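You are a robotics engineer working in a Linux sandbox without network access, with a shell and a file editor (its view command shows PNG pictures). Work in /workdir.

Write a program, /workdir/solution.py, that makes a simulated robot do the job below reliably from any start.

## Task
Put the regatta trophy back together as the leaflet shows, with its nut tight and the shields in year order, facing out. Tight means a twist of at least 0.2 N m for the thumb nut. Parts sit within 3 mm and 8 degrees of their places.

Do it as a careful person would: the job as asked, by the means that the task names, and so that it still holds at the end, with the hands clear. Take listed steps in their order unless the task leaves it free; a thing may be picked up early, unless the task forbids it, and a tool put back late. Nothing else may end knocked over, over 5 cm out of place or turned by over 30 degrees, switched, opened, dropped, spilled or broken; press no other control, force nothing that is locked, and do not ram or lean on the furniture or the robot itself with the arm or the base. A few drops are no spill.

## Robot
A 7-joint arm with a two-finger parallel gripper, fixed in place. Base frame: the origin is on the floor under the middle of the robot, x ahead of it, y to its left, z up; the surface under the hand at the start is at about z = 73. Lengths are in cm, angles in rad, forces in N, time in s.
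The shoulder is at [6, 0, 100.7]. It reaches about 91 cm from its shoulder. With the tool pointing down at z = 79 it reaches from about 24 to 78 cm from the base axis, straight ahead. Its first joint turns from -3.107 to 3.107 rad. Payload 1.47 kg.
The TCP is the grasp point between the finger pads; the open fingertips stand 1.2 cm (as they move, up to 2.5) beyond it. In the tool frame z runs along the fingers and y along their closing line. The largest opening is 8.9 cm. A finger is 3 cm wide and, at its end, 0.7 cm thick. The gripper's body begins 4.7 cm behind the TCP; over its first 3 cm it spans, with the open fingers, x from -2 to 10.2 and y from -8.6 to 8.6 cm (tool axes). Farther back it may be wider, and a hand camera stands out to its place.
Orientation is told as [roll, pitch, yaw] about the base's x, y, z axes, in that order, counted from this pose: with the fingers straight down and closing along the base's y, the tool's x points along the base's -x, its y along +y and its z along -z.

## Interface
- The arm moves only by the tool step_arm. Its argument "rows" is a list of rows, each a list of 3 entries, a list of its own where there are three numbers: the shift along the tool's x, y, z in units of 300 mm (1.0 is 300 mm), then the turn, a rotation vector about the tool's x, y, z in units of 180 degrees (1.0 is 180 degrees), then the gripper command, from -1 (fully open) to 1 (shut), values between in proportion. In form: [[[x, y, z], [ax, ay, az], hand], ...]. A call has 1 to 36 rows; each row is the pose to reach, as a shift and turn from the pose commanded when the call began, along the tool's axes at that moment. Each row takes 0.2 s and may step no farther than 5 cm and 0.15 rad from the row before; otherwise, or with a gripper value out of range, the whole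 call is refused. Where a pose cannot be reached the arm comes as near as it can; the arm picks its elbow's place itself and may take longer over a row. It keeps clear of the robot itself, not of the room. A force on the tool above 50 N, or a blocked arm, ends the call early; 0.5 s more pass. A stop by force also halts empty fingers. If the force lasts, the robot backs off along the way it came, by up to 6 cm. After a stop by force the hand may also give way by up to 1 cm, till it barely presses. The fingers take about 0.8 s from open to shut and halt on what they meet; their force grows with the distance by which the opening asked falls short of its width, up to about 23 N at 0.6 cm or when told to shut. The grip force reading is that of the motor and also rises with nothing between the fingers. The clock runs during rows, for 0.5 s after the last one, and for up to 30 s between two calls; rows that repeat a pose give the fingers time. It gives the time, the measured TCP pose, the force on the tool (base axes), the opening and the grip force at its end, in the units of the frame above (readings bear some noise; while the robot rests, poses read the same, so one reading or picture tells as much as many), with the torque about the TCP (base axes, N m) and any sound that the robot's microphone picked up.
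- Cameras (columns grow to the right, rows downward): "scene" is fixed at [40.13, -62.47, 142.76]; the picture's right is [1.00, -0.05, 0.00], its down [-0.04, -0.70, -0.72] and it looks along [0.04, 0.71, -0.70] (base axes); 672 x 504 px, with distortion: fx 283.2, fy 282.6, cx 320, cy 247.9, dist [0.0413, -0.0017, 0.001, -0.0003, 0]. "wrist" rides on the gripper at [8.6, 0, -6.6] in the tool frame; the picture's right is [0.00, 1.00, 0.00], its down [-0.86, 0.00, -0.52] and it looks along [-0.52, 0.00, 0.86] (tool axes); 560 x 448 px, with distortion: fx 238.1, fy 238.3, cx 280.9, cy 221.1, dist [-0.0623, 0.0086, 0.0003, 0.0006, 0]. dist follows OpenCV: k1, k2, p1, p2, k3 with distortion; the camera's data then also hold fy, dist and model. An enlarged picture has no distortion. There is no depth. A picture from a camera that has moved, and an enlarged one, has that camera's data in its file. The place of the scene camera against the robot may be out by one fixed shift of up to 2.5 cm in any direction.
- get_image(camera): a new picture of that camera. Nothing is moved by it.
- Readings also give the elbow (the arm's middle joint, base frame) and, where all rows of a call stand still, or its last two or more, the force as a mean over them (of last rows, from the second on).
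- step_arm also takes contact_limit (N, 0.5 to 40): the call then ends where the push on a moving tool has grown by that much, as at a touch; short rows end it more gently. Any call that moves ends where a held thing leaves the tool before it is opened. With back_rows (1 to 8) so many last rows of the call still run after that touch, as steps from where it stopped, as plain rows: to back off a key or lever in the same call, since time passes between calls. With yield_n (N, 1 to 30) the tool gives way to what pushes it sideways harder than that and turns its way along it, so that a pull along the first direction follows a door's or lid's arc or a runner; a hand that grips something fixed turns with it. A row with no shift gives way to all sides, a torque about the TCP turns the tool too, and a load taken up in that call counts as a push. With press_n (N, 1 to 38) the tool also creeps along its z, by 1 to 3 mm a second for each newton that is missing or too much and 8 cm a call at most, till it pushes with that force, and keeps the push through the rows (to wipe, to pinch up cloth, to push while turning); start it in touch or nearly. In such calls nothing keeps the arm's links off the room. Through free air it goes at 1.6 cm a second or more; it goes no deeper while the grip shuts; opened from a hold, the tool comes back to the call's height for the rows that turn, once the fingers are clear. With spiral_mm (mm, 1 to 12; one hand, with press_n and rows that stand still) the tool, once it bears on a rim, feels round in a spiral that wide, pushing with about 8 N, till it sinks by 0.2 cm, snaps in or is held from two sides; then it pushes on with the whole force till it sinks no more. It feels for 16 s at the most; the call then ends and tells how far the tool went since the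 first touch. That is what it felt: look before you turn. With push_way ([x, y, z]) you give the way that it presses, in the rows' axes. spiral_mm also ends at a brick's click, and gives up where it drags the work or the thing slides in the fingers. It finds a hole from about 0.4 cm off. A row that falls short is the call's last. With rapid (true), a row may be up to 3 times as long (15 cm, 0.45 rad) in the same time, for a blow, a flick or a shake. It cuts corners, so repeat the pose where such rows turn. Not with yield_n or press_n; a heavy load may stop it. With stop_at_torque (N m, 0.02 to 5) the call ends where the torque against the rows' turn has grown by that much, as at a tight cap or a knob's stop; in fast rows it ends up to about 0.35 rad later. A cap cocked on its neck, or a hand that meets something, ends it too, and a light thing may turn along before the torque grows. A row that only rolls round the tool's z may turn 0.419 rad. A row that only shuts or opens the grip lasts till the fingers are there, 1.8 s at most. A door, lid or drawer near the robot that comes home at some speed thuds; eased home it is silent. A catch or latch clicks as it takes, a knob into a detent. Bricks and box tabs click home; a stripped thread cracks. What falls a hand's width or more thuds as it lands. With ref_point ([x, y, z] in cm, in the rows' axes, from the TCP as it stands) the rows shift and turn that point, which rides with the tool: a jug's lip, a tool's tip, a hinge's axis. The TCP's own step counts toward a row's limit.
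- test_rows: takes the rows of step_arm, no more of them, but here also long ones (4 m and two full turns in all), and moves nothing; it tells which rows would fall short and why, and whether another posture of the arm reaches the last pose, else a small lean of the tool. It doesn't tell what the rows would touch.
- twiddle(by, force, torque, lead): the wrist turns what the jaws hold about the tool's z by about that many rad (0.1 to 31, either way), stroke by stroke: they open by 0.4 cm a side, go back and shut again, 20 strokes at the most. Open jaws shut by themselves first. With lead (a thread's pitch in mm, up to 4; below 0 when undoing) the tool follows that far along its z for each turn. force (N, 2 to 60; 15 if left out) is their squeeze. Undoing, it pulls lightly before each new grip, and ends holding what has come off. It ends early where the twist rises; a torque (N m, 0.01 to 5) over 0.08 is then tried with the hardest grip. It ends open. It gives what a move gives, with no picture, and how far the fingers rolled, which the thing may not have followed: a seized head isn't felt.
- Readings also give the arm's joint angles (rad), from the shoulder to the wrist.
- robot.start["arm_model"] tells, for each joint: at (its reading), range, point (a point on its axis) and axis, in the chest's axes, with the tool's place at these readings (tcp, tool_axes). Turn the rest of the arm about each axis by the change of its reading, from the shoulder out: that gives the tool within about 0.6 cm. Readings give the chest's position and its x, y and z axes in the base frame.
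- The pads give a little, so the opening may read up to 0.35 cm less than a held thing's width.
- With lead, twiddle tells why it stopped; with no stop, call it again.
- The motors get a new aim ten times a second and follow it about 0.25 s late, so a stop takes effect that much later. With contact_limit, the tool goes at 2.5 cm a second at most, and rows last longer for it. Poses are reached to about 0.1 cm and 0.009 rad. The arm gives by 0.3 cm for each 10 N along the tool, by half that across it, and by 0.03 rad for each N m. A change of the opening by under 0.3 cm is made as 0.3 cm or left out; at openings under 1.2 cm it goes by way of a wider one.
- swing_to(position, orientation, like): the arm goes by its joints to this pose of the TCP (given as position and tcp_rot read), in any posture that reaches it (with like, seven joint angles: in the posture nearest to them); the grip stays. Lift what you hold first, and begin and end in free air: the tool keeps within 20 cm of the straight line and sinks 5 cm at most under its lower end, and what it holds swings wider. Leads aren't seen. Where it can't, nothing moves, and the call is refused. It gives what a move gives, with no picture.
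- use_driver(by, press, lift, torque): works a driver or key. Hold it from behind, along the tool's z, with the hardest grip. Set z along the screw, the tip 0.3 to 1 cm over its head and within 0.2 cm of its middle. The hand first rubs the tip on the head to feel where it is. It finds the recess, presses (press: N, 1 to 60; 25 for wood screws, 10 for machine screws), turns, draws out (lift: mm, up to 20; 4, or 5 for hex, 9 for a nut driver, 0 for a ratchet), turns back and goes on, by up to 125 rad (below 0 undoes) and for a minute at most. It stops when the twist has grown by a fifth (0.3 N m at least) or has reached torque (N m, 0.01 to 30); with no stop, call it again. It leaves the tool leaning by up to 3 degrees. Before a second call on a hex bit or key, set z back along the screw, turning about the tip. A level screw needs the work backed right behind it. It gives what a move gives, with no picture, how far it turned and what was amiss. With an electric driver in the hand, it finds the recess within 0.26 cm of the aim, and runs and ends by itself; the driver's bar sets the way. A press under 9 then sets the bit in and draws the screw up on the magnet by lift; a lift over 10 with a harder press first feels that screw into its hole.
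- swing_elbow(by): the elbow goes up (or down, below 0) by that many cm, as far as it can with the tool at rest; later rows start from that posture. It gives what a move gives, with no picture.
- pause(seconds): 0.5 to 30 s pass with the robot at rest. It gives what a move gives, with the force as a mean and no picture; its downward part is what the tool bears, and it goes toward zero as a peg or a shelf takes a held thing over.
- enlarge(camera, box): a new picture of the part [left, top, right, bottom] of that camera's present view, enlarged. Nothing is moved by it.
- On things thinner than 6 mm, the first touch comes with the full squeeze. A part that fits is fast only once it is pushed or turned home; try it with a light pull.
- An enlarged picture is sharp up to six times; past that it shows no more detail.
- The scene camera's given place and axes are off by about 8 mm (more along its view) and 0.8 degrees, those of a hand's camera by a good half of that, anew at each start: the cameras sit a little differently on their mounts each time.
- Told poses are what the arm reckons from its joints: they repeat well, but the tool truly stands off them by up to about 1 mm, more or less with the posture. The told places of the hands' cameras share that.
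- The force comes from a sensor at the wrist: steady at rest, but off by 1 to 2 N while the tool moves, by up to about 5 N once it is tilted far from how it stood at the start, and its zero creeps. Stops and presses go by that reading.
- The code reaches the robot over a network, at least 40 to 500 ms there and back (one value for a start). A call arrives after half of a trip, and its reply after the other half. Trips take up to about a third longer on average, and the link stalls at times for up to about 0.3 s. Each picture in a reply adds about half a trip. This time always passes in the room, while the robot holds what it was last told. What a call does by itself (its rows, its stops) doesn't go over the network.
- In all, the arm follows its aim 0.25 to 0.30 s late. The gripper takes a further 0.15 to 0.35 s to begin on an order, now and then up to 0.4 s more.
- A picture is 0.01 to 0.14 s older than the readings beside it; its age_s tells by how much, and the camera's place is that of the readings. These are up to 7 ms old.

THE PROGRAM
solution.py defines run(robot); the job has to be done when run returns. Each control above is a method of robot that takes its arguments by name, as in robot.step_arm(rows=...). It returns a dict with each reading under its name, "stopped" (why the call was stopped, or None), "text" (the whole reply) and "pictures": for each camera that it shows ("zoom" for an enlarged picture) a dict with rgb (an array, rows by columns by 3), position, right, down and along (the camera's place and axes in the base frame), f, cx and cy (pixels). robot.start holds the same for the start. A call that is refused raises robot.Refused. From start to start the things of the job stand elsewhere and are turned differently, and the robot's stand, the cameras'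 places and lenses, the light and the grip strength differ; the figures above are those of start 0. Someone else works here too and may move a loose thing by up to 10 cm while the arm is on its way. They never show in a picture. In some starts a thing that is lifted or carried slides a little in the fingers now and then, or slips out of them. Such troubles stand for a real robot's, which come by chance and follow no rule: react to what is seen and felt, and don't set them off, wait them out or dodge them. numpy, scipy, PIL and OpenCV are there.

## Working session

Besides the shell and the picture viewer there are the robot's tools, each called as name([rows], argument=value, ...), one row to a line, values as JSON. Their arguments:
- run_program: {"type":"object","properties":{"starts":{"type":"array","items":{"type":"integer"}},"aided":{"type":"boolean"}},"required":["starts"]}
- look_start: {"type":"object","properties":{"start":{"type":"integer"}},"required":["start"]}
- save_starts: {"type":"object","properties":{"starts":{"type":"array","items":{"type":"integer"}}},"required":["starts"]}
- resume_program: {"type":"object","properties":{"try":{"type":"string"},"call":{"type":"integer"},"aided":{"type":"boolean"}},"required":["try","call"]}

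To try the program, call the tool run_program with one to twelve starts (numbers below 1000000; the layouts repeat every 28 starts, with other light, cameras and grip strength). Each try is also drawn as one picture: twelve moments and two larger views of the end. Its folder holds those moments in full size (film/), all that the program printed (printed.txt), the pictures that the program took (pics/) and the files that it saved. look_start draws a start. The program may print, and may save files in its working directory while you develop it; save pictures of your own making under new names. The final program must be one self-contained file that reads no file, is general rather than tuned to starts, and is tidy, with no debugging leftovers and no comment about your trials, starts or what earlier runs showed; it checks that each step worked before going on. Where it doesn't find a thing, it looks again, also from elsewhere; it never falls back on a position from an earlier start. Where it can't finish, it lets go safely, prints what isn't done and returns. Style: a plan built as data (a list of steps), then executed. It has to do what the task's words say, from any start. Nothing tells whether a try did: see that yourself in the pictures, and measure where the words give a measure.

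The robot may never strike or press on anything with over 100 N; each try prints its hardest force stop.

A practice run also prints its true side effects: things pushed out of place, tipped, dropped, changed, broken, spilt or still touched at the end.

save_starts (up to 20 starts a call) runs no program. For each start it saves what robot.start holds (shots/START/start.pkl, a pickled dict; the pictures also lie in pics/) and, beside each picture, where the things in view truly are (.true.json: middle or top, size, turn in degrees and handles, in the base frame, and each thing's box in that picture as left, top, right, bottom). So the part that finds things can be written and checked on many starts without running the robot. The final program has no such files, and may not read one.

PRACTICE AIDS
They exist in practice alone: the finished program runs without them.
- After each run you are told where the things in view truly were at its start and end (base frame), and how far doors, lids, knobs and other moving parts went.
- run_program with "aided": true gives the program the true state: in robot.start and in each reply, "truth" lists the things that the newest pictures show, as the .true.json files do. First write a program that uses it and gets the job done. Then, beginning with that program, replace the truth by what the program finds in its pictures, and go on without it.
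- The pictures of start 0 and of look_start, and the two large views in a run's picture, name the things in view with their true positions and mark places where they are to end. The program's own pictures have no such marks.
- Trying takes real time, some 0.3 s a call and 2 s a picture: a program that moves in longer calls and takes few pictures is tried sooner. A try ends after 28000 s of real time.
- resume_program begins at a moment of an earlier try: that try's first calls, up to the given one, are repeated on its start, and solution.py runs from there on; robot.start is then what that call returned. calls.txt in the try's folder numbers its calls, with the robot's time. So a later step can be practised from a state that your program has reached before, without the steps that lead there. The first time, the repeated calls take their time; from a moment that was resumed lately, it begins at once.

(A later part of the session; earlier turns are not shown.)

```bash
cd /workdir; cat src/c_*.py src/d_parts.py
```

```text
# ---------------------------------------------------------------- shapes

def box(x, y, z):
    """Corners of a box; each argument is a range, or half of a width about zero."""
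    x, y, z = [r if np.ndim(r) else (-r, r) for r in (x, y, z)]
    return np.array([(a, b, c) for a in x for b in y for c in z], float)


def circle(radius, z, count=48):
    a = (np.arange(count) + 0.5) * 2 * np.pi / count
    return np.c_[radius * np.cos(a), radius * np.sin(a), np.full(count, z)]


def turned(*profile, count=48):
    """A solid of revolution about z through these (radius, height) pairs."""
    return np.vstack([circle(radius, z, count) for radius, z in profile])


def plate(outline, half_thickness):
    """A plate in the x-z plane."""
    return np.array([(x, y, z) for x, z in outline for y in (-half_thickness, half_thickness)], float)


def oblong(x, y, half_x, half_y, z):
    return np.array([(x + a * half_x, y + b * half_y, z) for a, b in ((-1, -1), (1, -1), (1, 1), (-1, 1))])


class Shape:
    """Convex solids and closed lines drawn on them, with points along all their edges."""

    def __init__(self, solids, marks=(), spacing=0.25):
        self.corners = [np.array(points, float) for points in solids]
        self.planes, edges = [], []
        for points in self.corners:
            hull = ConvexHull(points)
            self.planes.append(np.unique(hull.equations.round(5), axis=0))
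            normals = hull.equations[:, :3]
            for i, (face, beside) in enumerate(zip(hull.simplices, hull.neighbors)):
                for k, j in enumerate(beside):
                    bend = normals[i] @ normals[j]
                    if j > i and bend < 0.9998:
                        a, b = points[np.delete(face, k)]
                        edges.append((a, b, normals[i], normals[j], bend < 0.93))
        for loop, normal in marks:
            edges += [(a, b, normal, normal, True) for a, b in zip(loop, np.roll(loop, -1, axis=0))]
        rows = []
        for a, b, first, second, sharp in edges:
            length = np.linalg.norm(b - a)
            count = max(1, round(length / spacing))
            rows += [np.r_[a + (b - a) * (k + 0.5) / count, (b - a) / length, first, second, sharp,
                           length / count] for k in range(count)]
        rows = np.array(rows)
        self.points, self.along, self.first, self.second = np.split(rows[:, :12], 4, axis=1)
        self.sharp, self.lengths = rows[:, 12] > 0, rows[:, 13]
        self.vertices = np.vstack(self.corners)
        self.middle = (self.vertices.min(0) + self.vertices.max(0)) / 2
        self.radius = np.linalg.norm(self.vertices - self.middle, axis=1).max()

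    def hides(self, points, eye, margin=-0.02):
        """Which of these points lie behind the shape as seen from the eye (shape's frame)."""
        hidden = np.zeros(len(points), bool)
        aside = np.linalg.norm(np.cross(unit(points - eye), self.middle - eye), axis=1)
        near = np.flatnonzero(aside < self.radius + margin)
        for planes in self.planes if len(near) else ():
            start = points[near] @ planes[:, :3].T + planes[:, 3] - margin
            rate = (eye - points[near]) @ planes[:, :3].T
            rate[np.abs(rate) < 1e-9] = 1e-9
            enter = np.where(rate < 0, -start / rate, 0.0).max(axis=1)
            leave = np.where(rate > 0, -start / rate, 1.0).min(axis=1)
            hidden[near] |= np.maximum(enter, 0.0) < np.minimum(leave, 1.0)
        return hidden

    def seen_from(self, eye):
        """Indices of the edge points that show from the eye (shape's frame)."""
        sight = unit(eye - self.points)
        a, b = (sight * self.first).sum(1), (sight * self.second).sum(1)
        index = np.flatnonzero(np.where(self.sharp, np.maximum(a, b) > 0.02, a * b < 0))
        return index[~self.hides(self.points[index], eye)]

    def distance(self, points, most):
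        """About how near these points (shape's frame) come to the shape, if nearer than `most`."""
        for corners, planes in zip(self.corners, self.planes):
            near = points[((points > corners.min(0) - most) & (points < corners.max(0) + most)).all(1)]
            if len(near):
                most = min(most, (near @ planes[:, :3].T + planes[:, 3]).max(axis=1).min())
            if most < 0:
                break
        return float(most)


def distance_between(first, A, second, B, most):
    """About how near two shapes at these poses come to each other, if nearer than `most`."""
    D = inverse(A) @ B
    if np.linalg.norm(apply(D, second.middle) - first.middle) > first.radius + second.radius + most:
        return most
    most = first.distance(apply(D, second.points), most)
    return second.distance(apply(inverse(D), first.points), most)


# ---------------------------------------------------------------- the hand

def fingertips(width):
    """How far the fingertips stand beyond the TCP at this opening."""
    return float(np.sqrt(5.5 ** 2 - (width / 2 - 0.9) ** 2) - 3.0)


@lru_cache(maxsize=None)
def fingers(width):
    inner, tip = width / 2, fingertips(width)
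    pad = plate([(-1.3, tip), (1.3, tip), (1.6, tip - 0.3), (1.6, tip - 3.9), (-1.6, tip - 3.9),
                 (-1.6, tip - 0.3)], 0.35) + (0, inner + 0.35, 0)
    back = box(0.85, (inner + 0.7, inner + 1.25), (tip - 4.0, tip - 0.8))
    link = np.vstack([box(1.3, (inner + 0.4, inner + 1.6), (tip - 4.9, tip - 3.9)),
                      box(1.3, (1.4, 2.8), (-6.5, -6.0))])
    knuckle = np.vstack([box(0.7, (inner + 0.9, inner + 1.6), (tip - 4.9, tip - 3.9)),
                         box(0.7, (inner + 1.6, min(inner + 5.2, 8.6)), (tip - 8.2, tip - 5.7))])
    return Shape([solid * (1, side, 1) for solid in (pad, back, link, knuckle) for side in (1, -1)],
                 spacing=0.4)


GRIPPER = Shape([np.vstack([oblong(0, 0, 2.1, 4.8, -4.7), oblong(0, 0, 2.5, 5.1, -7.0),
                            oblong(0, 0, 3.7, 4.3, -15.5)]),
                 turned((4.0, -15.5), (4.8, -26.0), count=12),
                 box((-5.5, -3.2), 1.7, (-12.4, -8.1)),
                 box(1.0, 5.5, (-17.5, -15.5)),
                 plate([(7.2, -7.5), (9.6, -6.1), (11.3, -8.9), (8.9, -10.3)], 1.4),
                 plate([(3.3, -12.0), (3.9, -12.9), (8.6, -9.4), (8.0, -8.5)], 0.6)], spacing=0.6)

Grip = namedtuple("Grip", "tool width cost")  # the tool's pose in a thing's frame, and the width there
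LEANS = np.radians((0, 15, 25, 35, 45, -15, -30))
OVER = np.radians((-35, 45, 55))  # leans of the grips that turn a thing over by a right angle


def pinch(x, y, low, width, yaw, lean, setback=0.0):
    """The tool's pose with the pads' middle over x, y and their lowest point at `low`.

    The setback moves the pads toward the side that the hand leans to.
    """
    height = low + 1.6 * np.cos(lean) + 1.6 * abs(np.sin(lean)) - 0.12 * abs(np.sin(2 * lean))
    pads = tool_pose((np.sign(lean) * setback, 0, height), 0, lean)
    return upright(x, y, 0, yaw) @ pads @ pose((0, 0, 1.6 - fingertips(width)))


def pinches(x, low, width, yaws=(0, np.pi), cost=0.0):
    return [Grip(pinch(x, 0, low, width, yaw, lean), width, cost) for yaw in yaws for lean in LEANS]


# ---------------------------------------------------------------- the things

# A sort of thing.  Its origin is where it bears on what carries it, and its rests are the poses in
# which it can lie on level ground.  A ring is the same however it is turned about its z; its hue
# is the log of red and of blue over green.
Kind = namedtuple("Kind", "shape rests grips round hue", defaults=((np.eye(4),), (), False, None))


def ring(profile, hole, low, hue):
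    top, radius = profile[-1][1], max(radius for radius, _ in profile)
    shape = Shape([turned(*profile)], [(circle(hole, top, 24), UP), (circle(hole, 0, 24), -UP)], spacing=0.15)
    rests = [np.eye(4), pose((-top / 2, 0, radius), (0, np.pi / 2, 0))]
    if len(profile) > 2:
        rests.append(pose((0, 0, top), (np.pi, 0, 0)))
    over = [Grip(inverse(rest) @ pinch(0, 0, 0.15, 2 * radius, 0, lean, max(2.4 - radius, 0)), 2 * radius, 0.8)
            for rest in rests[::2] for lean in OVER]
    return Kind(shape, rests, pinches(0, low, 2 * radius, [0]) + over, True, hue)


def flat(shape, grips, left, right, height):
    """A part that stands in a slot.  Lying on its side, it is taken from left to right at that height."""
    hull = ConvexHull(shape.vertices)
    sides = np.diff(shape.vertices[hull.simplices], axis=1)
    areas = np.linalg.norm(np.cross(sides[:, 0], sides[:, 1]), axis=1)
    rests, width = [], right - left
    for side in (1, -1):
        *normal, offset = hull.equations[np.argmax(areas * (side * hull.equations[:, 1] > 0.9))]
        up = -np.array(normal)
        ahead = unit(UP - up[2] * up)
        rest = pose((0, 0, -offset))
        rest[:3, :3] = ahead, np.cross(up, ahead), up
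        x, y, _ = apply(rest, ((left + right) / 2, 0, height))
        rests.append(rest)
        for yaw, lean in [(np.pi * (lean < 0), lean) for lean in OVER] + [(0, 0), (np.pi, 0)]:
            tool = pinch(x, y, 0.06, width, yaw, lean, 1.45 * (abs(np.sin(lean)) - np.cos(lean)))
            grips = grips + [Grip(inverse(rest) @ tool, width, 1.0)]
    return Kind(shape, rests, grips)


def rod(start, end, radius):
    """A round bar between two points of the x-z plane."""
    (x, z), (far_x, far_z) = start, end
    lie = pose((x, 0, z), (0, np.arctan2(far_x - x, far_z - z), 0))
    return apply(lie, turned((radius, 0), (radius, np.hypot(far_x - x, far_z - z)), count=20))


def tab(half_width, depth):
    return np.vstack([box(half_width, 0.2, (0.15 - depth, 0)), oblong(0, 0, half_width, 0.1, -depth)])


DECK = np.array([(x, side * y, 2.6) for side in (1, -1) for x, y in
                 ((-10.9, 0), (-8.8, 1.23), (-6.05, 2.12), (-2.5, 2.63), (1.55, 2.79), (5.5, 2.59), (9.25, 2.07))])
KEEL = DECK * (0.84, 0.675, 0) + (0.43, 0, 0)
SHEET = pose((0, -9.6, 0), (np.arctan2(26.5, 15.1), 0, 0))  # the leaflet's printed face

PLINTH = Kind(Shape([np.vstack([oblong(0, 0, 11.8, 6.3, 0), oblong(0, 0, 11.2, 5.7, 3.4)]),
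                     np.vstack([box(0.39, 0.39, (3.4, 13.0)), oblong(0, 0, 0.29, 0.29, 13.25)]) + (0, 0.7, 0),
                     turned((0.3, 13.25), (0.3, 14.35), (0.2, 14.5), count=20) + (0, 0.7, 0)],
                    [(oblong(4.2 * i, -4.5, 1.24, 0.36, 3.4), UP) for i in range(-2, 3)], spacing=0.2))
STRIP = Kind(Shape([box(14.0, 2.5, (0, 2.0))]))
BLOCK = Kind(Shape([box(10.5, 4.5, (0, 4.4))]))
LEAFLET = Kind(Shape([apply(SHEET, box(21.0, (0, 30.5), (-0.1, 0)))],
                     [(apply(SHEET, oblong(12.6, 4.75, 6.5, 3.4, 0)), SHEET[:3, 2])], spacing=0.5))
FURNITURE = Kind(Shape([box((-70, 130), (4.0, 30), (18.0, 23.5)),  # in the leaflet's frame: window sill,
                        box((12, 42), (5.5, 24), (23, 64)),  # the cup on it,
                        box((-130, 130), (21, 30), (0, 64)),  # wall,
                        box((-130, -44), (-18.5, 21), (0, 7.5)),  # till boxes,
                        box((-130, -54), (-11, 21), (0, 15)),  # their aerials,
                        box((-130, -58), (0, 21), (0, 45)),  # their notice,
                        box((56, 130), (-45, 21), (0, 17))], spacing=2.0))  # bottles
TIER = ring([(2.9, 0), (2.9, 1.2), (2.6, 1.8)], 0.62, 0.25, (0.1, -0.1))
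BELL = ring([(2.3, 0), (2.3, 0.9), (1.4, 1.6)], 0.62, 0.22, (0.1, -0.15))
COLUMN = ring([(1.3, 0), (1.3, 2.6)], 0.62, 1.1, (-0.15, 0.55))
DISC = ring([(1.7, 0), (2.5, 0.4), (2.5, 1.2)], 0.62, 0.3, (-1.1, -0.1))
NUT = ring([(0.8, 0), (1.35, 0.4), (1.35, 1.4)], 0.33, 0.35, (0.33, -0.95))
HULL = Kind(Shape([np.vstack([DECK, KEEL])],
                  [(oblong(x, 0, half_x, half_y, 2.6), UP) for x, half_x, half_y in
                   ((-6.0, 0.85, 0.26), (-2.9, 0.76, 0.26), (0, 0.48, 0.48), (7.6, 0.85, 0.26))], spacing=0.15),
            grips=pinches(0.6, 0.8, 5.5))
SHIELD = flat(Shape([plate([(-1.1, 0), (1.1, 0), (1.7, 1.0), (1.7, 3.2), (-1.7, 3.2), (-1.7, 1.0)], 0.19),
                     tab(1.1, 1.2)], spacing=0.12),
              pinches(0, 1.0, 0.4), -1.7, 1.7, 2.3)
RUDDER = flat(Shape([box(1.05, 0.48, (0, 1.57)), rod((-1.05, 0.92), (-3.6, 1.19), 0.18), tab(0.8, 4.0)],
                    spacing=0.12),
              pinches(0, 0.3, 1.0), -3.6, 1.05, 1.19)
MAINSAIL = flat(Shape([box(0.89, 0.38, (0, 0.38)), rod((0, 0.38), (0, 13.6), 0.29),
                       rod((0.29, 2.2), (8.15, 2.2), 0.17), tab(0.7, 2.2),
                       plate([(0.29, 2.36), (7.86, 2.36), (5.05, 8.02), (0.84, 13.03), (0.29, 13.03)], 0.145)],
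                      spacing=0.15),
                pinches(2.2, 7.3, 0.3), -0.29, 8.15, 2.3)
JIB = flat(Shape([box(0.97, 0.38, (0, 0.38)), tab(0.8, 2.2),
                  plate([(-0.85, 0.38), (0.85, 0.38), (1.9, 1.3), (1.9, 10.05), (-4.0, 1.3)], 0.15)], spacing=0.15),
           pinches(0.4, 7.3, 0.3) + pinches(0, 5.0, 0.3, cost=0.05), -4.0, 1.9, 1.45)
PILLAR = Kind(Shape([turned((8.0, -30.0), (8.0, 10.0), count=12)], spacing=3.0))  # the arm's own, up to its shoulder

ENAMELS = {"red": (1.15, -0.45), "white": (0.18, -0.18), "blue": (0.0, 0.45), "yellow": (0.38, -1.9),
           "green": (-0.3, -0.85)}
STRIP_SLOTS = [upright(5.6 * i, 0, 2.0) for i in range(-2, 3)]
BLOCK_SLOTS = {"rudder": upright(1.42, -3.05, 4.4), "mainsail": upright(-8.15, 2.9, 4.4),
               "jib": upright(7.95, 2.95, 4.4)}
HALF_TURN = upright(yaw=np.pi)


class Thing(Frame):
    """One thing in the room, where it is believed to be."""

    def __init__(self, name, kind, local=np.eye(4), parent=None):
        super().__init__(local, parent)
        self.name, self.kind, self.shape = name, kind, kind.shape

    @property
    def corners(self):
        return apply(self.pose, self.shape.vertices)

    @property
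    def middle(self):
        return apply(self.pose, self.shape.middle)

    @property
    def standing(self):
        return self.pose[2, 2] > 0.9

    @property
    def held(self):
        return not isinstance(self.chain[-1], Thing)
```

```bash
cd /workdir; cat src/e_view.py src/f_motion.py
```

```text
# ---------------------------------------------------------------- pictures

EDGE = 0.03  # the slope of log brightness, per pixel, that half counts as an edge


class View(Frame):
    """A picture and its camera.  `mount` is how the camera truly sits against its told pose."""

    def __init__(self, picture, mount, hand=(), things=()):
        told = np.eye(4)
        axes = np.array([picture["right"], picture["down"], picture["along"]]).T
        told[:3, :3], told[:3, 3] = Rotation.from_matrix(axes).as_matrix(), picture["position"]
        super().__init__(told)
        self.mount, self.hand, self.things = mount, hand, things
        self.rgb = np.ascontiguousarray(picture["rgb"])
        self.tone = cv2.GaussianBlur(np.log(self.rgb.astype(np.float32) + 25), (0, 0), 0.8)
        self.size = np.array(self.rgb.shape[1::-1])
        self.focal = np.array([picture["f"], picture.get("fy", picture["f"])])
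        self.centre = np.array([picture["cx"], picture["cy"]])
        self.dist = picture.get("dist")

    @property
    def camera(self):
        return self.local @ self.mount.local

    @property
    def eye(self):
        return self.camera[:3, 3]

    def project(self, points, camera=None):
        q = apply(inverse(self.camera if camera is None else camera), points)
        flat = q[..., :2] / np.maximum(q[..., 2:], 0.3 * np.abs(q[..., :2]).max(-1, keepdims=True) + 1e-6)
        if self.dist is not None:
            r2 = (flat ** 2).sum(-1, keepdims=True)
            flat = flat * (1 + self.dist[0] * r2 + self.dist[1] * r2 ** 2)
        return flat * self.focal + self.centre

    def shows(self, points, own=None):
        """Which of these points are in the picture with nothing known before them."""
        pixels = self.project(points)
        free = ((pixels >= 3) & (pixels <= self.size - 4)).all(1)
        screens = [(shape, T, -0.05 if own and own.held else 0.12) for shape, T in self.hand]
        screens += [(thing.shape, thing.pose, -0.02) for thing in self.things if thing is not own]
        for shape, T, margin in screens:
            back = inverse(T)
            free[free] = ~shape.hides(apply(back, points[free]), apply(back, self.eye), margin)
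        return free

    def open_part(self, skipped):
        """A mask of the picture without the hand and the known things, but for those skipped."""
        mask = np.ones(self.rgb.shape[:2], np.float32)
        screens = list(self.hand) + [(thing.shape, thing.pose) for thing in self.things if thing not in skipped]
        for shape, T in screens:
            for corners in shape.corners:
                rim = cv2.convexHull(self.project(apply(T, corners)).round().astype(np.int32))
                cv2.fillConvexPoly(mask, rim, 0.0)
        return cv2.erode(mask, np.ones((5, 5)), borderValue=0)

    def pixel_size(self, point):
        return float(np.linalg.norm(point - self.eye) / self.focal[0])

    @staticmethod
    def read(image, pixels):
        pixels = pixels.astype(np.float32)
        return cv2.remap(image, pixels[..., 0], pixels[..., 1], cv2.INTER_LINEAR,
                         borderMode=cv2.BORDER_REPLICATE)

    def tones(self, thing, points):
        """The log colours at those of a thing's points that show."""
        points = apply(thing.pose, points)
        points = points[self.shows(points)]
        if not len(points):
            return np.zeros((0, 3))
        return np.log(self.read(self.rgb, self.project(points)[None])[0] + 5.0)

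    def hue(self, thing, points):
        """The log of red and of blue over green at a thing's points; None if too few show."""
        tones = self.tones(thing, points)
        return np.median(tones[:, ::2] - tones[:, 1:2], axis=0) if len(tones) > len(points) / 3 else None

    def face(self, shield):
        """The side of a shield that shows (1 for +y), its hue and whether it bears a year; or None."""
        sight = unit(apply(inverse(shield.pose), self.eye) - shield.shape.middle)
        side = np.sign(sight[1])
        year, plain = [np.array([(x, 0.23 * side, z) for x in np.linspace(-1, 1, 31) for z in heights])
                       for heights in ((1.95, 2.15, 2.35), (1.1, 1.25, 1.4))]
        bands = [self.tones(shield, points)[:, :2].mean(1) for points in (year, plain)]
        if abs(sight[1]) < 0.25 or min(map(len, bands)) < 60:
            return None
        return side, self.hue(shield, plain), bands[0].std() - bands[1].std() > 0.06

    def outline(self, thing):
        """The thing's edge points that show, their weights, pixels and normals in the picture."""
        shape, T = thing.shape, thing.pose
        index = shape.seen_from(apply(inverse(T), self.eye))
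        index = index[self.shows(apply(T, shape.points[index]), thing)]
        points = apply(T, shape.points[index])
        pixels = self.project(points)
        along = self.project(points + 0.01 * shape.along[index] @ T[:3, :3].T) - pixels
        length = np.minimum(np.linalg.norm(along, axis=1) * shape.lengths[index] / 0.01, 8.0)
        return points, length / 4, pixels, unit(along)[:, ::-1] * (1, -1)

    def edges_near(self, pixels, normals, reach):
        """For each pixel, how far along its normal the likeliest edge lies, and how clear it is."""
        offsets = np.arange(-int(2 * reach) - 2, int(2 * reach) + 2.1, 0.5)
        sideways = normals[:, ::-1] * (1, -1)
        line = pixels[:, None] + offsets[None, :, None] * normals[:, None]
        profile = sum(self.read(self.tone, line + s * sideways[:, None]) for s in (-2, 0, 2)) / 3
        slope = np.linalg.norm(profile[:, 4:] - profile[:, :-4], axis=2) / 2
        offsets = offsets[3:-3]
        before, here, after = slope[:, :-2], slope[:, 1:-1], slope[:, 2:]
        strength = here ** 2 / (here ** 2 + EDGE ** 2)
        merit = ((here >= before) & (here > after)) * strength * here ** 0.25 \
            * np.exp(-0.5 * (offsets / reach) ** 2)
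        rows, best = np.arange(len(pixels)), merit.argmax(1)
        a, b, c = before[rows, best], here[rows, best], after[rows, best]
        fine = 0.25 * (a - c) / np.minimum(a - 2 * b + c, -1e-9)
        return offsets[best] + np.clip(fine, -0.25, 0.25), strength[rows, best] * (merit[rows, best] > 0)

    def support(self, thing):
        """The share of the thing's visible edges that the picture bears out."""
        points, weight, pixels, normals = self.outline(thing)
        if len(points) < 6:
            return 0.0
        reach = max(1.2, 0.05 / self.pixel_size(points.mean(0)))
        offset, clear = self.edges_near(pixels, normals, reach)
        return float((weight * clear * np.exp(-0.5 * (offset / reach) ** 2)).sum() / weight.sum())


def support(views, things):
    """The mean support for these things, by how much of them each view shows."""
    pairs = [(view.support(thing), view.outline(thing)[1].sum() ** 0.5) for view in views for thing in things]
    shares, weights = np.array(pairs).reshape(-1, 2).T
    return float(shares @ weights / (weights.sum() + 0.3))


def fit(sights, slack, reaches=(0.4, 0.25, 0.15, 0.08, 0.05, 0.05)):
    """Moves frames so that the things' edges fall on the edges in the pictures.

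    sights lists (view, thing) pairs.  slack gives, for each frame that may move, how far it is
    likely to be from its home along and about its three axes.
    """
    frames = list(slack)
    stiffness = np.concatenate([1 / np.square(slack[frame]) for frame in frames])
    for distance in reaches:
        strays = [inverse(frame.home) @ frame.local for frame in frames]
        normal = np.diag(stiffness)
        pull = -stiffness * np.concatenate([np.r_[D[:3, 3], turn_of(D)] for D in strays])
        for view, thing in sights:
            points, weight, pixels, normals = view.outline(thing)
            if len(points) < 4:
                continue
            reach = max(1.5, distance / view.pixel_size(points.mean(0)))
            offset, clear = view.edges_near(pixels, normals, reach)
            weight = weight * clear / (1 + (offset / reach) ** 2) ** 2 / (4 + reach ** 2 / 4)
            slope = np.stack([((view.project(points + nudge) - pixels) * normals).sum(1)
                              for nudge in 1e-3 * np.eye(3)], axis=1) / 1e-3
            movers = [(frame, frame.pose, 1) for frame in thing.chain]
            movers += [(view, view.local, -1), (view.mount, view.camera, -1)]
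            J = np.zeros((len(points), len(stiffness)))
            for frame, T, sign in movers:
                if frame in slack:
                    axes, k = T[:3, :3] @ strays[frames.index(frame)][:3, :3].T, 6 * frames.index(frame)
                    J[:, k:k + 6] = sign * np.c_[slope @ axes, np.cross(points - T[:3, 3], slope) @ axes]
            normal += J.T @ (J * weight[:, None])
            pull += J.T @ (weight * offset)
        for frame, D, step in zip(frames, strays, np.linalg.solve(normal, pull).reshape(-1, 6)):
            frame.local = frame.home @ pose(D[:3, 3] + step[:3], step[3:]) @ pose(turn=turn_of(D))



def scan(views, group, ground, span, spins, count):
    """The likeliest places on level ground for a group of things, by their edges as seen from above.

    The things have to be put as if they stood on the origin.  `ground` is the pose of the middle
    of the area to search and `span` its half length and half width.  Gives ground poses.
    """
    above, rows = 1000.0 * UP, []
    for thing in group:
        shape, T = thing.shape, thing.pose
        index = shape.seen_from(apply(inverse(T), above))
        rows.append(np.c_[apply(T, shape.points[index]), shape.along[index] @ T[:2, :3].T, shape.lengths[index]])
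    rows = np.vstack(rows)
    rows = rows[rows[:, 2] > -0.1]
    length = np.cumsum(rows[:, 5] * np.hypot(rows[:, 3], rows[:, 4]))
    rows = rows[np.searchsorted(length, (np.arange(100) + 0.5) * length[-1] / 100)]
    spots, ways = rows[:, 0] + 1j * rows[:, 1], np.angle(rows[:, 3] + 1j * rows[:, 4])
    radius = np.abs(spots).max()
    cell = float(np.clip(radius / 30, 0.2, 0.6))
    levels = np.round(rows[:, 2] / cell / 2) * cell * 2
    border = int(radius / cell) + 2
    across, down = (np.array(span) / cell).astype(int)
    x, y = np.meshgrid(np.arange(-across - border, across + border + 1), np.arange(-down - border, down + border + 1))
    plane = apply(ground, cell * np.stack([x, y, 0 * x], axis=-1))

    sums = {level: np.zeros(x.shape, np.complex64) for level in set(levels)}
    counts = {level: np.full(x.shape, 0.3, np.float32) for level in set(levels)}
    for view in views:
        blur = 0.4 * cell / view.pixel_size(np.r_[view.eye[:2], TABLE])
        picture = np.dstack([cv2.GaussianBlur(view.tone, (0, 0), blur), view.open_part(group)])
        for level in sums:
            flat_view = view.read(picture, view.project(plane + level * UP))
            slopes = [cv2.Sobel(flat_view[..., :3], -1, i, 1 - i, scale=0.125) for i in (1, 0)]
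            doubled = ((slopes[0] + 1j * slopes[1]) ** 2).sum(2)
            sums[level] += flat_view[..., 3] * doubled / (np.abs(doubled) + (2 * EDGE) ** 2)
            counts[level] += flat_view[..., 3]
    fields = {level: sums[level] / counts[level] for level in sums}

    peaks = []
    for yaw in np.linspace(0, 2 * np.pi, int(4 * radius / cell) if spins else 1, endpoint=False):
        score = np.zeros((2 * down + 1, 2 * across + 1), np.float32)
        for spot, way, level in zip(spots * np.exp(1j * yaw) / cell, ways + yaw, levels):
            i, j = border + round(spot.imag), border + round(spot.real)
            score -= (fields[level][i:i + 2 * down + 1, j:j + 2 * across + 1] * complex(np.exp(-2j * way))).real
        i, j = np.nonzero(score == cv2.dilate(score, np.ones((7, 7))))
        peaks += [(score[i[k], j[k]], upright(cell * (j[k] - across), cell * (i[k] - down), 0, yaw))
                  for k in np.argsort(-score[i, j])[:count]]
    places = []
    for _, T in sorted(peaks, key=lambda peak: -peak[0]):
        if all(shift > 6 * cell or turn > 0.4 for shift, turn in (gap_between(T, other) for other in places)):
            places.append(T)
        if len(places) == count:
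            break
    return [ground @ T for T in places]

# ---------------------------------------------------------------- moving

Stance = namedtuple("Stance", "tool rise angles cost")  # the angles are those with the tool raised by `rise`


def awkwardness(T):
    """How far a tool pose is from pointing straight down, in the ways that matter."""
    if T[2, 2] > -0.45 or abs(T[2, 1]) > 0.37:
        return np.inf
    return float(np.arccos(min(-T[2, 2], 1.0)) + 0.1 * (T[2, 0] < -0.1))


class Arm:
    """Moves the hand among the things whose places are known."""

    def __init__(self, robot):
        self.robot, self.linkage = robot, Linkage(robot.start)
        self.hand, self.jaws = Frame(), -1.0
        self.things = []
        self.bounds = [Thing("pillar", PILLAR, pose(self.linkage.shoulder))]
        self.refused = []
        self.load, self.load_width = None, 0.0
        self.note(robot.start)

    def note(self, reading):
        T = pose(reading["position"])
        T[:3, :3] = Rotation.from_euler("xyz", reading["tcp_rot"]).as_matrix()
        self.hand.put(T @ DOWNWARD)
        self.reading, self.angles = reading, np.array(reading["joint angles"])
        self.width = round(max(reading["width"], 0.0), 1)

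    def call(self, control, **arguments):
        """Works one of the robot's controls.  Gives the reason if it was stopped."""
        try:
            self.note(getattr(self.robot, control)(**arguments))
        except self.robot.Refused as refusal:
            raise Trouble(f"refused: {refusal}") from None
        stopped = self.reading["stopped"]
        if self.load and ("left the tool" in (stopped or "") or self.reading["width"] < self.load_width / 2):
            part, self.load = self.load, None
            part.put(part.pose)
            raise Missing(part, "has slipped out of the fingers")
        return stopped

    def move(self, T, step=3.0, **options):
        """Goes straight to a pose.  Gives the reason if it is stopped on the way."""
        while True:
            D = inverse(self.hand.pose) @ T
            shift, turn = D[:3, 3], turn_of(D)
            count = int(max(np.linalg.norm(shift) / step, np.linalg.norm(turn) / 0.1)) + 1
            parts = [min(k / count, 1.0) for k in range(1, count + 2)][:36]
            rows = [[list(part * shift / 30), list(part * turn / np.pi), self.jaws] for part in parts]
            stopped = self.call("step_arm", rows=rows, **options)
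            if stopped or parts[-1] == 1.0 or gap_between(self.hand.pose, T)[0] > np.linalg.norm(shift) - 0.5:
                return stopped

    def reach(self, T, step=3.0, **options):
        """Goes straight to a pose, through what should be free air."""
        stopped = self.move(T, step, **options)
        if stopped or gap_between(self.hand.pose, T)[0] > 0.6:
            raise Trouble(f"the hand did not get there: {stopped}")

    def rise(self, height, step=3.0):
        self.move(raised(self.hand.pose, height), step)

    def set_jaws(self, width):
        self.jaws = float(np.clip(1 - (width - 0.07) / 4.44, -1, 1))
        self.call("step_arm", rows=[[[0, 0, 0], [0, 0, 0], self.jaws]] * 3)

    def cargo(self):
        """The held thing and its pose in the tool's frame; or None."""
        return self.load and (self.load, inverse(self.hand.pose) @ self.load.pose)

    def clearance(self, T, width, cargo=None, angles=None, skip=None, most=3.0):
        """The least gap between the room's things and the arm with its tool at T."""
        bodies = [(GRIPPER, T, 0.5), (fingers(round(width, 1)), T, 0.0)]
        if cargo:
            skip = cargo[0]
            bodies.append((skip.shape, T @ cargo[1], 0.0))
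        standing = [(thing.shape, thing.pose) for thing in self.bounds + self.things
                    if thing is not skip and thing is not self.load]
        for shape, A, spare in bodies:
            most = min(most, apply(A, shape.vertices)[:, 2].min() - TABLE - spare + 0.3)
            for other, B in standing:
                most = distance_between(shape, A, other, B, most + spare) - spare
        if angles is not None:
            joints = self.linkage.forward(angles)[1]
            links = np.vstack([np.linspace(joints[3], joints[5], 10), np.linspace(joints[5], joints[6], 4)])
            most = min(most, links[:, 2].min() - TABLE - 7.0)
            for other, B in standing[1:]:
                most = other.distance(apply(inverse(B), links), most + 7.0) - 7.0
        return most

    def posture(self, T, rise, width, skip=None):
        """The best stance in which the arm gets to T and to `rise` above it; or None."""
        options = []
        for swivel in (0.0, 0.4, -0.4, 0.8, -0.8):
            low = self.linkage.solve(T, swivel)
            high = None if low is None else self.linkage.solve(raised(T, rise), swivel, low)
            ease = min(self.linkage.ease(low), self.linkage.ease(high))
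            if ease > 0.1 and abs(high[6] - low[6]) < 1 \
                    and all(np.abs(high - other).max() > 0.15 for other in self.refused) \
                    and self.clearance(T, width, None, low, skip, 1.0) > 0.1:
                cost = 3 * max(0.3 - ease, 0) + 0.5 * abs(swivel) + 0.02 * abs(high[6])
                options.append(Stance(T, rise, high, cost))
            if (options and ease > 0.3) or (low is None and not swivel):
                break
        return min(options, key=lambda option: option.cost, default=None)

    def stance(self, T, width, cargo, least=0.2):
        """How the hand can come straight down on T, and go up again, with and without a part; or None."""
        part, hold = cargo
        if awkwardness(T) == np.inf:
            return None
        gap = self.clearance(T, width, skip=part, most=1.0)
        if gap < least or self.linkage.solve(T) is None:
            return None
        over = apply(T @ hold, part.shape.vertices)[:, 2].max() \
            - apply(T, fingers(round(width, 1)).vertices)[:, 2].min()
        for rise in np.arange(1.5, 25, 1.5):
            gap = min(gap, self.clearance(raised(T, rise), width, skip=part, most=1.0))
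            if gap < least:
                break
            if rise > max(over + 1.5, 4.0) and self.clearance(raised(T, rise), width, cargo, most=2.0) > 1.3:
                found = self.posture(T, rise, width, part)
                return found and found._replace(cost=found.cost + awkwardness(T) + 2 * max(0.45 - gap, 0))
        return None

    def aloft(self, angles, height):
        """A posture over the given one with hand and load that high above the table; or None."""
        T = self.linkage.forward(angles)[0]
        bodies = [(GRIPPER, T), (fingers(self.width), T)]
        if self.load:
            bodies.append((self.load.shape, T @ self.cargo()[1]))
        lowest = min(apply(A, shape.vertices)[:, 2].min() for shape, A in bodies)
        if lowest >= TABLE + height:
            return angles
        inward = np.r_[unit(self.linkage.shoulder[:2] - T[:2, 3]), 0]
        for pull in (0, 4, -4, 8, -8, 12, 18):
            above = pose(pull * inward) @ raised(T, TABLE + height - lowest)
            found = self.linkage.solve(above, angles[2], angles)
            if found is not None:
                found[6] = np.clip(angles[6] + wrap(found[6] - angles[6]), -2.9, 2.9)
            if self.linkage.ease(found) > 0.1:
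                return found
        return None

    def route(self, goal):
        """Postures that lead to the goal with room to spare on the way; a load is kept low."""
        def room(angles):
            return self.clearance(self.linkage.forward(angles)[0], self.width, self.cargo(), angles)

        def legs(postures, length):
            for a, b in zip(postures, postures[1:]):
                count = int(np.ceil((np.abs(b - a) * (1, 1, 1, 1, 0.5, 0.5, 0.25)).max() / length))
                yield from np.linspace(a, b, count + 1)[1:]

        needed = 0.8 * min(room(self.angles), room(goal)) - 0.1
        nearby = gap_between(self.hand.pose, self.linkage.forward(goal)[0])[0] < 8
        for height in (0,) * nearby + (7, 11) * bool(self.load) + (17, 22, 27, 32, 37):
            postures = [self.angles, self.aloft(self.angles, height), self.aloft(goal, height), goal]
            if all(angles is not None for angles in postures) \
                    and all(room(angles) >= needed for angles in legs(postures, 0.03)):
                return list(legs(postures, 0.7))
        raise Trouble("no free way for the arm")

    def travel(self, stance):
        """Swings through free air to the raised pose of a stance."""
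        goal = raised(stance.tool, stance.rise)
        try:
            postures = self.route(stance.angles)
            for posture, T in zip(postures, [self.linkage.forward(p)[0] for p in postures[:-1]] + [goal]):
                turn = Rotation.from_matrix((T @ DOWNWARD)[:3, :3]).as_euler("xyz")
                stopped = self.call("swing_to", position=list(T[:3, 3]), orientation=list(turn), like=list(posture))
                if stopped:
                    raise Trouble(stopped)
        except Missing:
            raise
        except Trouble:
            self.refused.append(stance.angles)
            raise
        self.reach(goal)
```

```bash
cd /workdir; cat src/g_sight.py; echo ------------; cat old/src_014/g_sight.py
```

```text
# ---------------------------------------------------------------- seeing

# Slacks: how far a pose is likely to be off, along and about its three axes.
STANDING = (0.6, 0.6, 0.04, 0.002, 0.002, 0.06)  # a thing on the table
FALLEN = (0.6, 0.6, 0.2, 0.06, 0.06, 0.1)  # a part that has come down by itself
SEATED = (0.06, 0.06, 0.03, 0.04, 0.03, 0.03)  # a part in its seat
LET_GO = (0.1, 0.1, 0.3, 0.06, 0.05, 0.04)  # a part that has just been let go in its seat
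WOBBLE = (0.04, 0.04, 0.04, 0.001, 0.001, 0.001)  # a told camera pose
MOUNTING = (0.8, 0.8, 0.8, 0.01, 0.01, 0.01)  # the camera on its bracket
COARSE = (0.6, 0.4, 0.25, 0.15, 0.08, 0.05, 0.05)  # how far edges are sought, round by round
FINE = (0.15, 0.08, 0.05, 0.05)
SEEN = 0.55  # the least support for a thing that is there
ALL_ROUND = upright(30, 10, TABLE), (65, 90)  # the middle and the span of all that the arm reaches
WORKTOP = upright(-5, -15), (60, 36)  # the same for the table, in the leaflet's frame


def about(slack, T):
    """A slack that is given along the room's axes, along those of a pose."""
    return np.sqrt(np.square(np.reshape(slack, (2, 3))) @ np.square(T[:3, :3])).ravel()


class Eye:
    """The camera on the hand."""

    def __init__(self, arm):
        self.arm, self.mount = arm, Frame()
        self.lens = View(arm.robot.start["pictures"]["wrist"], self.mount)
        self.on_tool = inverse(arm.hand.pose) @ self.lens.local

    def look(self, points=None, margin=0.0):
        """A new picture; enlarged to these points and a margin round them, if they are given."""
        arm = self.arm
        if points is None:
            arm.call("get_image", camera="wrist")
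        else:
            around = (points[:, None] + margin * np.vstack([np.eye(3), -np.eye(3)])).reshape(-1, 3)
            pixels = self.lens.project(around, arm.hand.pose @ self.on_tool @ self.mount.local)
            low, high = np.clip([pixels.min(0), pixels.max(0)], 0, self.lens.size)
            half = self.lens.size * max(((high - low) / self.lens.size).max(), 0.2) / 2
            middle = np.clip((low + high) / 2, half, self.lens.size - half)
            arm.call("enlarge", camera="wrist", box=[int(value) for value in np.r_[middle - half, middle + half]])
        picture = arm.reading["pictures"]["wrist" if points is None else "zoom"]
        return View(picture, self.mount, [(fingers(arm.width), arm.hand.pose)], arm.things)

    def go(self, T):
        """Takes the hand to a pose in free air, if the arm can get there."""
        arm = self.arm
        stance = arm.posture(T, 0.0, arm.width)
        if not stance or arm.clearance(T, arm.width, arm.cargo(), stance.angles) < 2.5:
            return False
        try:
            arm.travel(stance)
        except Missing:
            raise
        except Trouble:
            return False
        return True

    def visit(self, point, distance, yaw, leans):
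        """Takes the camera to where it sees the point from this distance, clear of the fingers."""
        for lean in leans:
            T = tool_pose((0, 0, 0), yaw, lean)
            T[:3, 3] = point - apply(T @ self.on_tool, distance * unit(np.array([0.0, -0.25, 1.0])))
            if self.go(T):
                return True
        return False

    def look_round(self, point, distance, points, margin, count=2):
        """Pictures of these points from above, with the camera on different sides."""
        views, heading = [], self.arm.linkage.bearing(point)
        for turn, lean in ((1.57, 0.1), (-1.57, 0.1), (0.6, 0.3), (-0.6, 0.3), (2.6, -0.2), (-2.6, -0.2)):
            if len(views) < count and any(self.visit(point, distance + extra, heading + turn, (lean, 0.45, -0.35))
                                          for extra in (0, 8)):
                views.append(self.look(points, margin))
        return views

    def sweep(self, radius, side):
        """Pictures of all that lies before the robot, from high up."""
        arm, views = self.arm, []
        bearings = np.radians(np.arange(-50, 101, 25))
        if arm.linkage.bearing(arm.hand.pose[:3, 3]) > bearings.mean():
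            bearings = bearings[::-1]
        for bearing in bearings:
            x, y = arm.linkage.shoulder[:2] + radius * np.array([np.cos(bearing), np.sin(bearing)])
            if self.go(tool_pose((x, y, TABLE + 40), bearing + side * 1.57, 0.3)):
                views.append(self.look())
        return views


class Scout:
    """Finds the things and keeps track of them."""

    def __init__(self, arm):
        self.arm, self.eye = arm, Eye(arm)
        kinds = {"plinth": PLINTH, "leaflet": LEAFLET, "block": BLOCK, "strip": STRIP, "hull": HULL,
                 "sea disc": DISC, "round tier": TIER, "bell foot": BELL, "column": COLUMN, "thumb nut": NUT}
        self.things = {name: Thing(name, kind) for name, kind in kinds.items()}
        self.loose = list(self.things.values())
        for name, kind in (("rudder", RUDDER), ("mainsail", MAINSAIL), ("jib", JIB)):
            self.things[name] = Thing(name, kind, BLOCK_SLOTS[name], self.things["block"])
        for colour, slot in zip(ENAMELS, STRIP_SLOTS):
            self.things[f"{colour} shield"] = Thing(f"{colour} shield", SHIELD, slot, self.things["strip"])

    def group(self, thing):
        """This thing and what stands on it."""
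        return [other for other in self.things.values() if thing in other.chain]

    def refit(self, views, thing, reaches=COARSE, slack=None):
        """Fits a thing, and all that stands together with it, to the pictures.  Gives its support."""
        root = thing.chain[-1]
        group = self.group(root)
        root.put(root.pose)
        level = any(abs(rest[2] @ root.pose[2] - rest[2] @ rest[2] - root.pose[2, 3] * rest[2, 3]) < 1e9 for rest in root.kind.rests)
        slacks = {other: SEATED for other in group}
        slacks[root] = about(STANDING if root.standing and root.pose[2, 3] < TABLE + 0.3 else FALLEN, root.pose)
        fit([(view, other) for view in views for other in group], slacks | (slack or {}), reaches)
        return support(views, [thing])

    def confirm(self, views, thing, reaches=COARSE, slack=None):
        """Refits a thing that has to be there."""
        if self.refit(views, thing, reaches, slack) < SEEN:
            raise Missing(thing)
------------
# ---------------------------------------------------------------- seeing

STANDING = (0.5, 0.5, 0.04, 0.002, 0.002, 0.05)  # slack of a thing on the table
SEATED = (0.06, 0.06, 0.02, 0.03, 0.03, 0.03)  # slack of a part in its seat
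WOBBLE = (0.04, 0.04, 0.04, 0.001, 0.001, 0.001)  # slack of a told camera pose
MOUNTING = (0.8, 0.8, 0.8, 0.01, 0.01, 0.01)  # slack of the camera on its bracket


class Eye:
    """The camera on the hand."""

    def __init__(self, arm):
        self.arm, self.mount = arm, Frame()
        self.lens = View(arm.robot.start["pictures"]["wrist"], self.mount)
        self.on_tool = inverse(arm.hand.pose) @ self.lens.local

    def look(self, points=None, margin=0.0):
        """A new picture; enlarged to these points and a margin round them, if they are given."""
        arm = self.arm
        if points is None:
            picture = arm.robot.get_image(camera="wrist")["pictures"]["wrist"]
        else:
            around = (points[:, None] + margin * np.vstack([np.eye(3), -np.eye(3)])).reshape(-1, 3)
            pixels = self.lens.project(around, arm.hand.pose @ self.on_tool @ self.mount.local)
            low, high = np.clip([pixels.min(0), pixels.max(0)], 0, self.lens.size)
            half = self.lens.size * max(((high - low) / self.lens.size).max(), 0.2) / 2
            middle = np.clip((low + high) / 2, half, self.lens.size - half)
            corners = [int(value) for value in np.r_[middle - half, middle + half]]
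            picture = arm.robot.enlarge(camera="wrist", box=corners)["pictures"]["zoom"]
        return View(picture, self.mount, [(fingers(arm.width), arm.hand.pose)], arm.things)

    def aim(self, point, distance, yaw, lean):
        """The tool pose from which the point shows at this distance, clear of the fingers."""
        T = tool_pose((0, 0, 0), yaw, lean)
        camera = T @ self.on_tool
        T[:3, 3] = point - apply(camera, distance * unit(np.array([0.0, -0.25, 1.0])))
        return T

    def visit(self, point, distance, yaw, leans):
        """Takes the camera to where it sees the point, if the arm can get there."""
        for lean in leans:
            T = self.aim(point, distance, yaw, lean)
            stance = self.arm.stance(T, self.arm.width, 0.0)
            if stance and self.arm.clearance(T, self.arm.width, stance.angles, True) > 2.0:
                self.arm.travel(T, stance.angles)
                self.arm.move(T)
                return True
        return False

    def calibrate(self, plinth):
        """Finds how the camera sits on its bracket, from looks at the plinth from all sides."""
        views = []
        heading = self.arm.linkage.bearing(plinth.pose[:3, 3])
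        for turn, lean in ((0.9, 0), (1.6, 0.5), (2.4, -0.1), (3.14, 0.6), (3.9, -0.1), (4.7, 0.5), (5.4, 0)):
            if not self.visit(apply(plinth.pose, (0, 0, 4)), 27, heading + turn, (lean, 0.2)):
                continue
            view = self.look(apply(plinth.pose, plinth.shape.vertices), 1.5)
            tries = []
            for x, y, _ in [(0, 0, 0), *circle(1.3, 0, 8)]:
                view.local = pose((x, y, 0)) @ view.home
                fit([(view, plinth)], {view: (1, 1, 1, 0.02, 0.02, 0.02)}, (1.0, 0.7, 0.5, 0.3, 0.2, 0.1))
                tries.append((view.support(plinth), view.local))
            support, view.local = max(tries, key=lambda attempt: attempt[0])
            if support > 0.5:
                views.append(view)
                slack = {self.mount: MOUNTING, plinth: (3, 3, 0.03, 0.001, 0.001, 0.1)}
                fit([(view, plinth) for view in views], slack | dict.fromkeys(views, WOBBLE), (0.1, 0.1, 0.05))
        if len(views) < 3:
            raise Trouble("the plinth did not show well enough to set up the camera")
```

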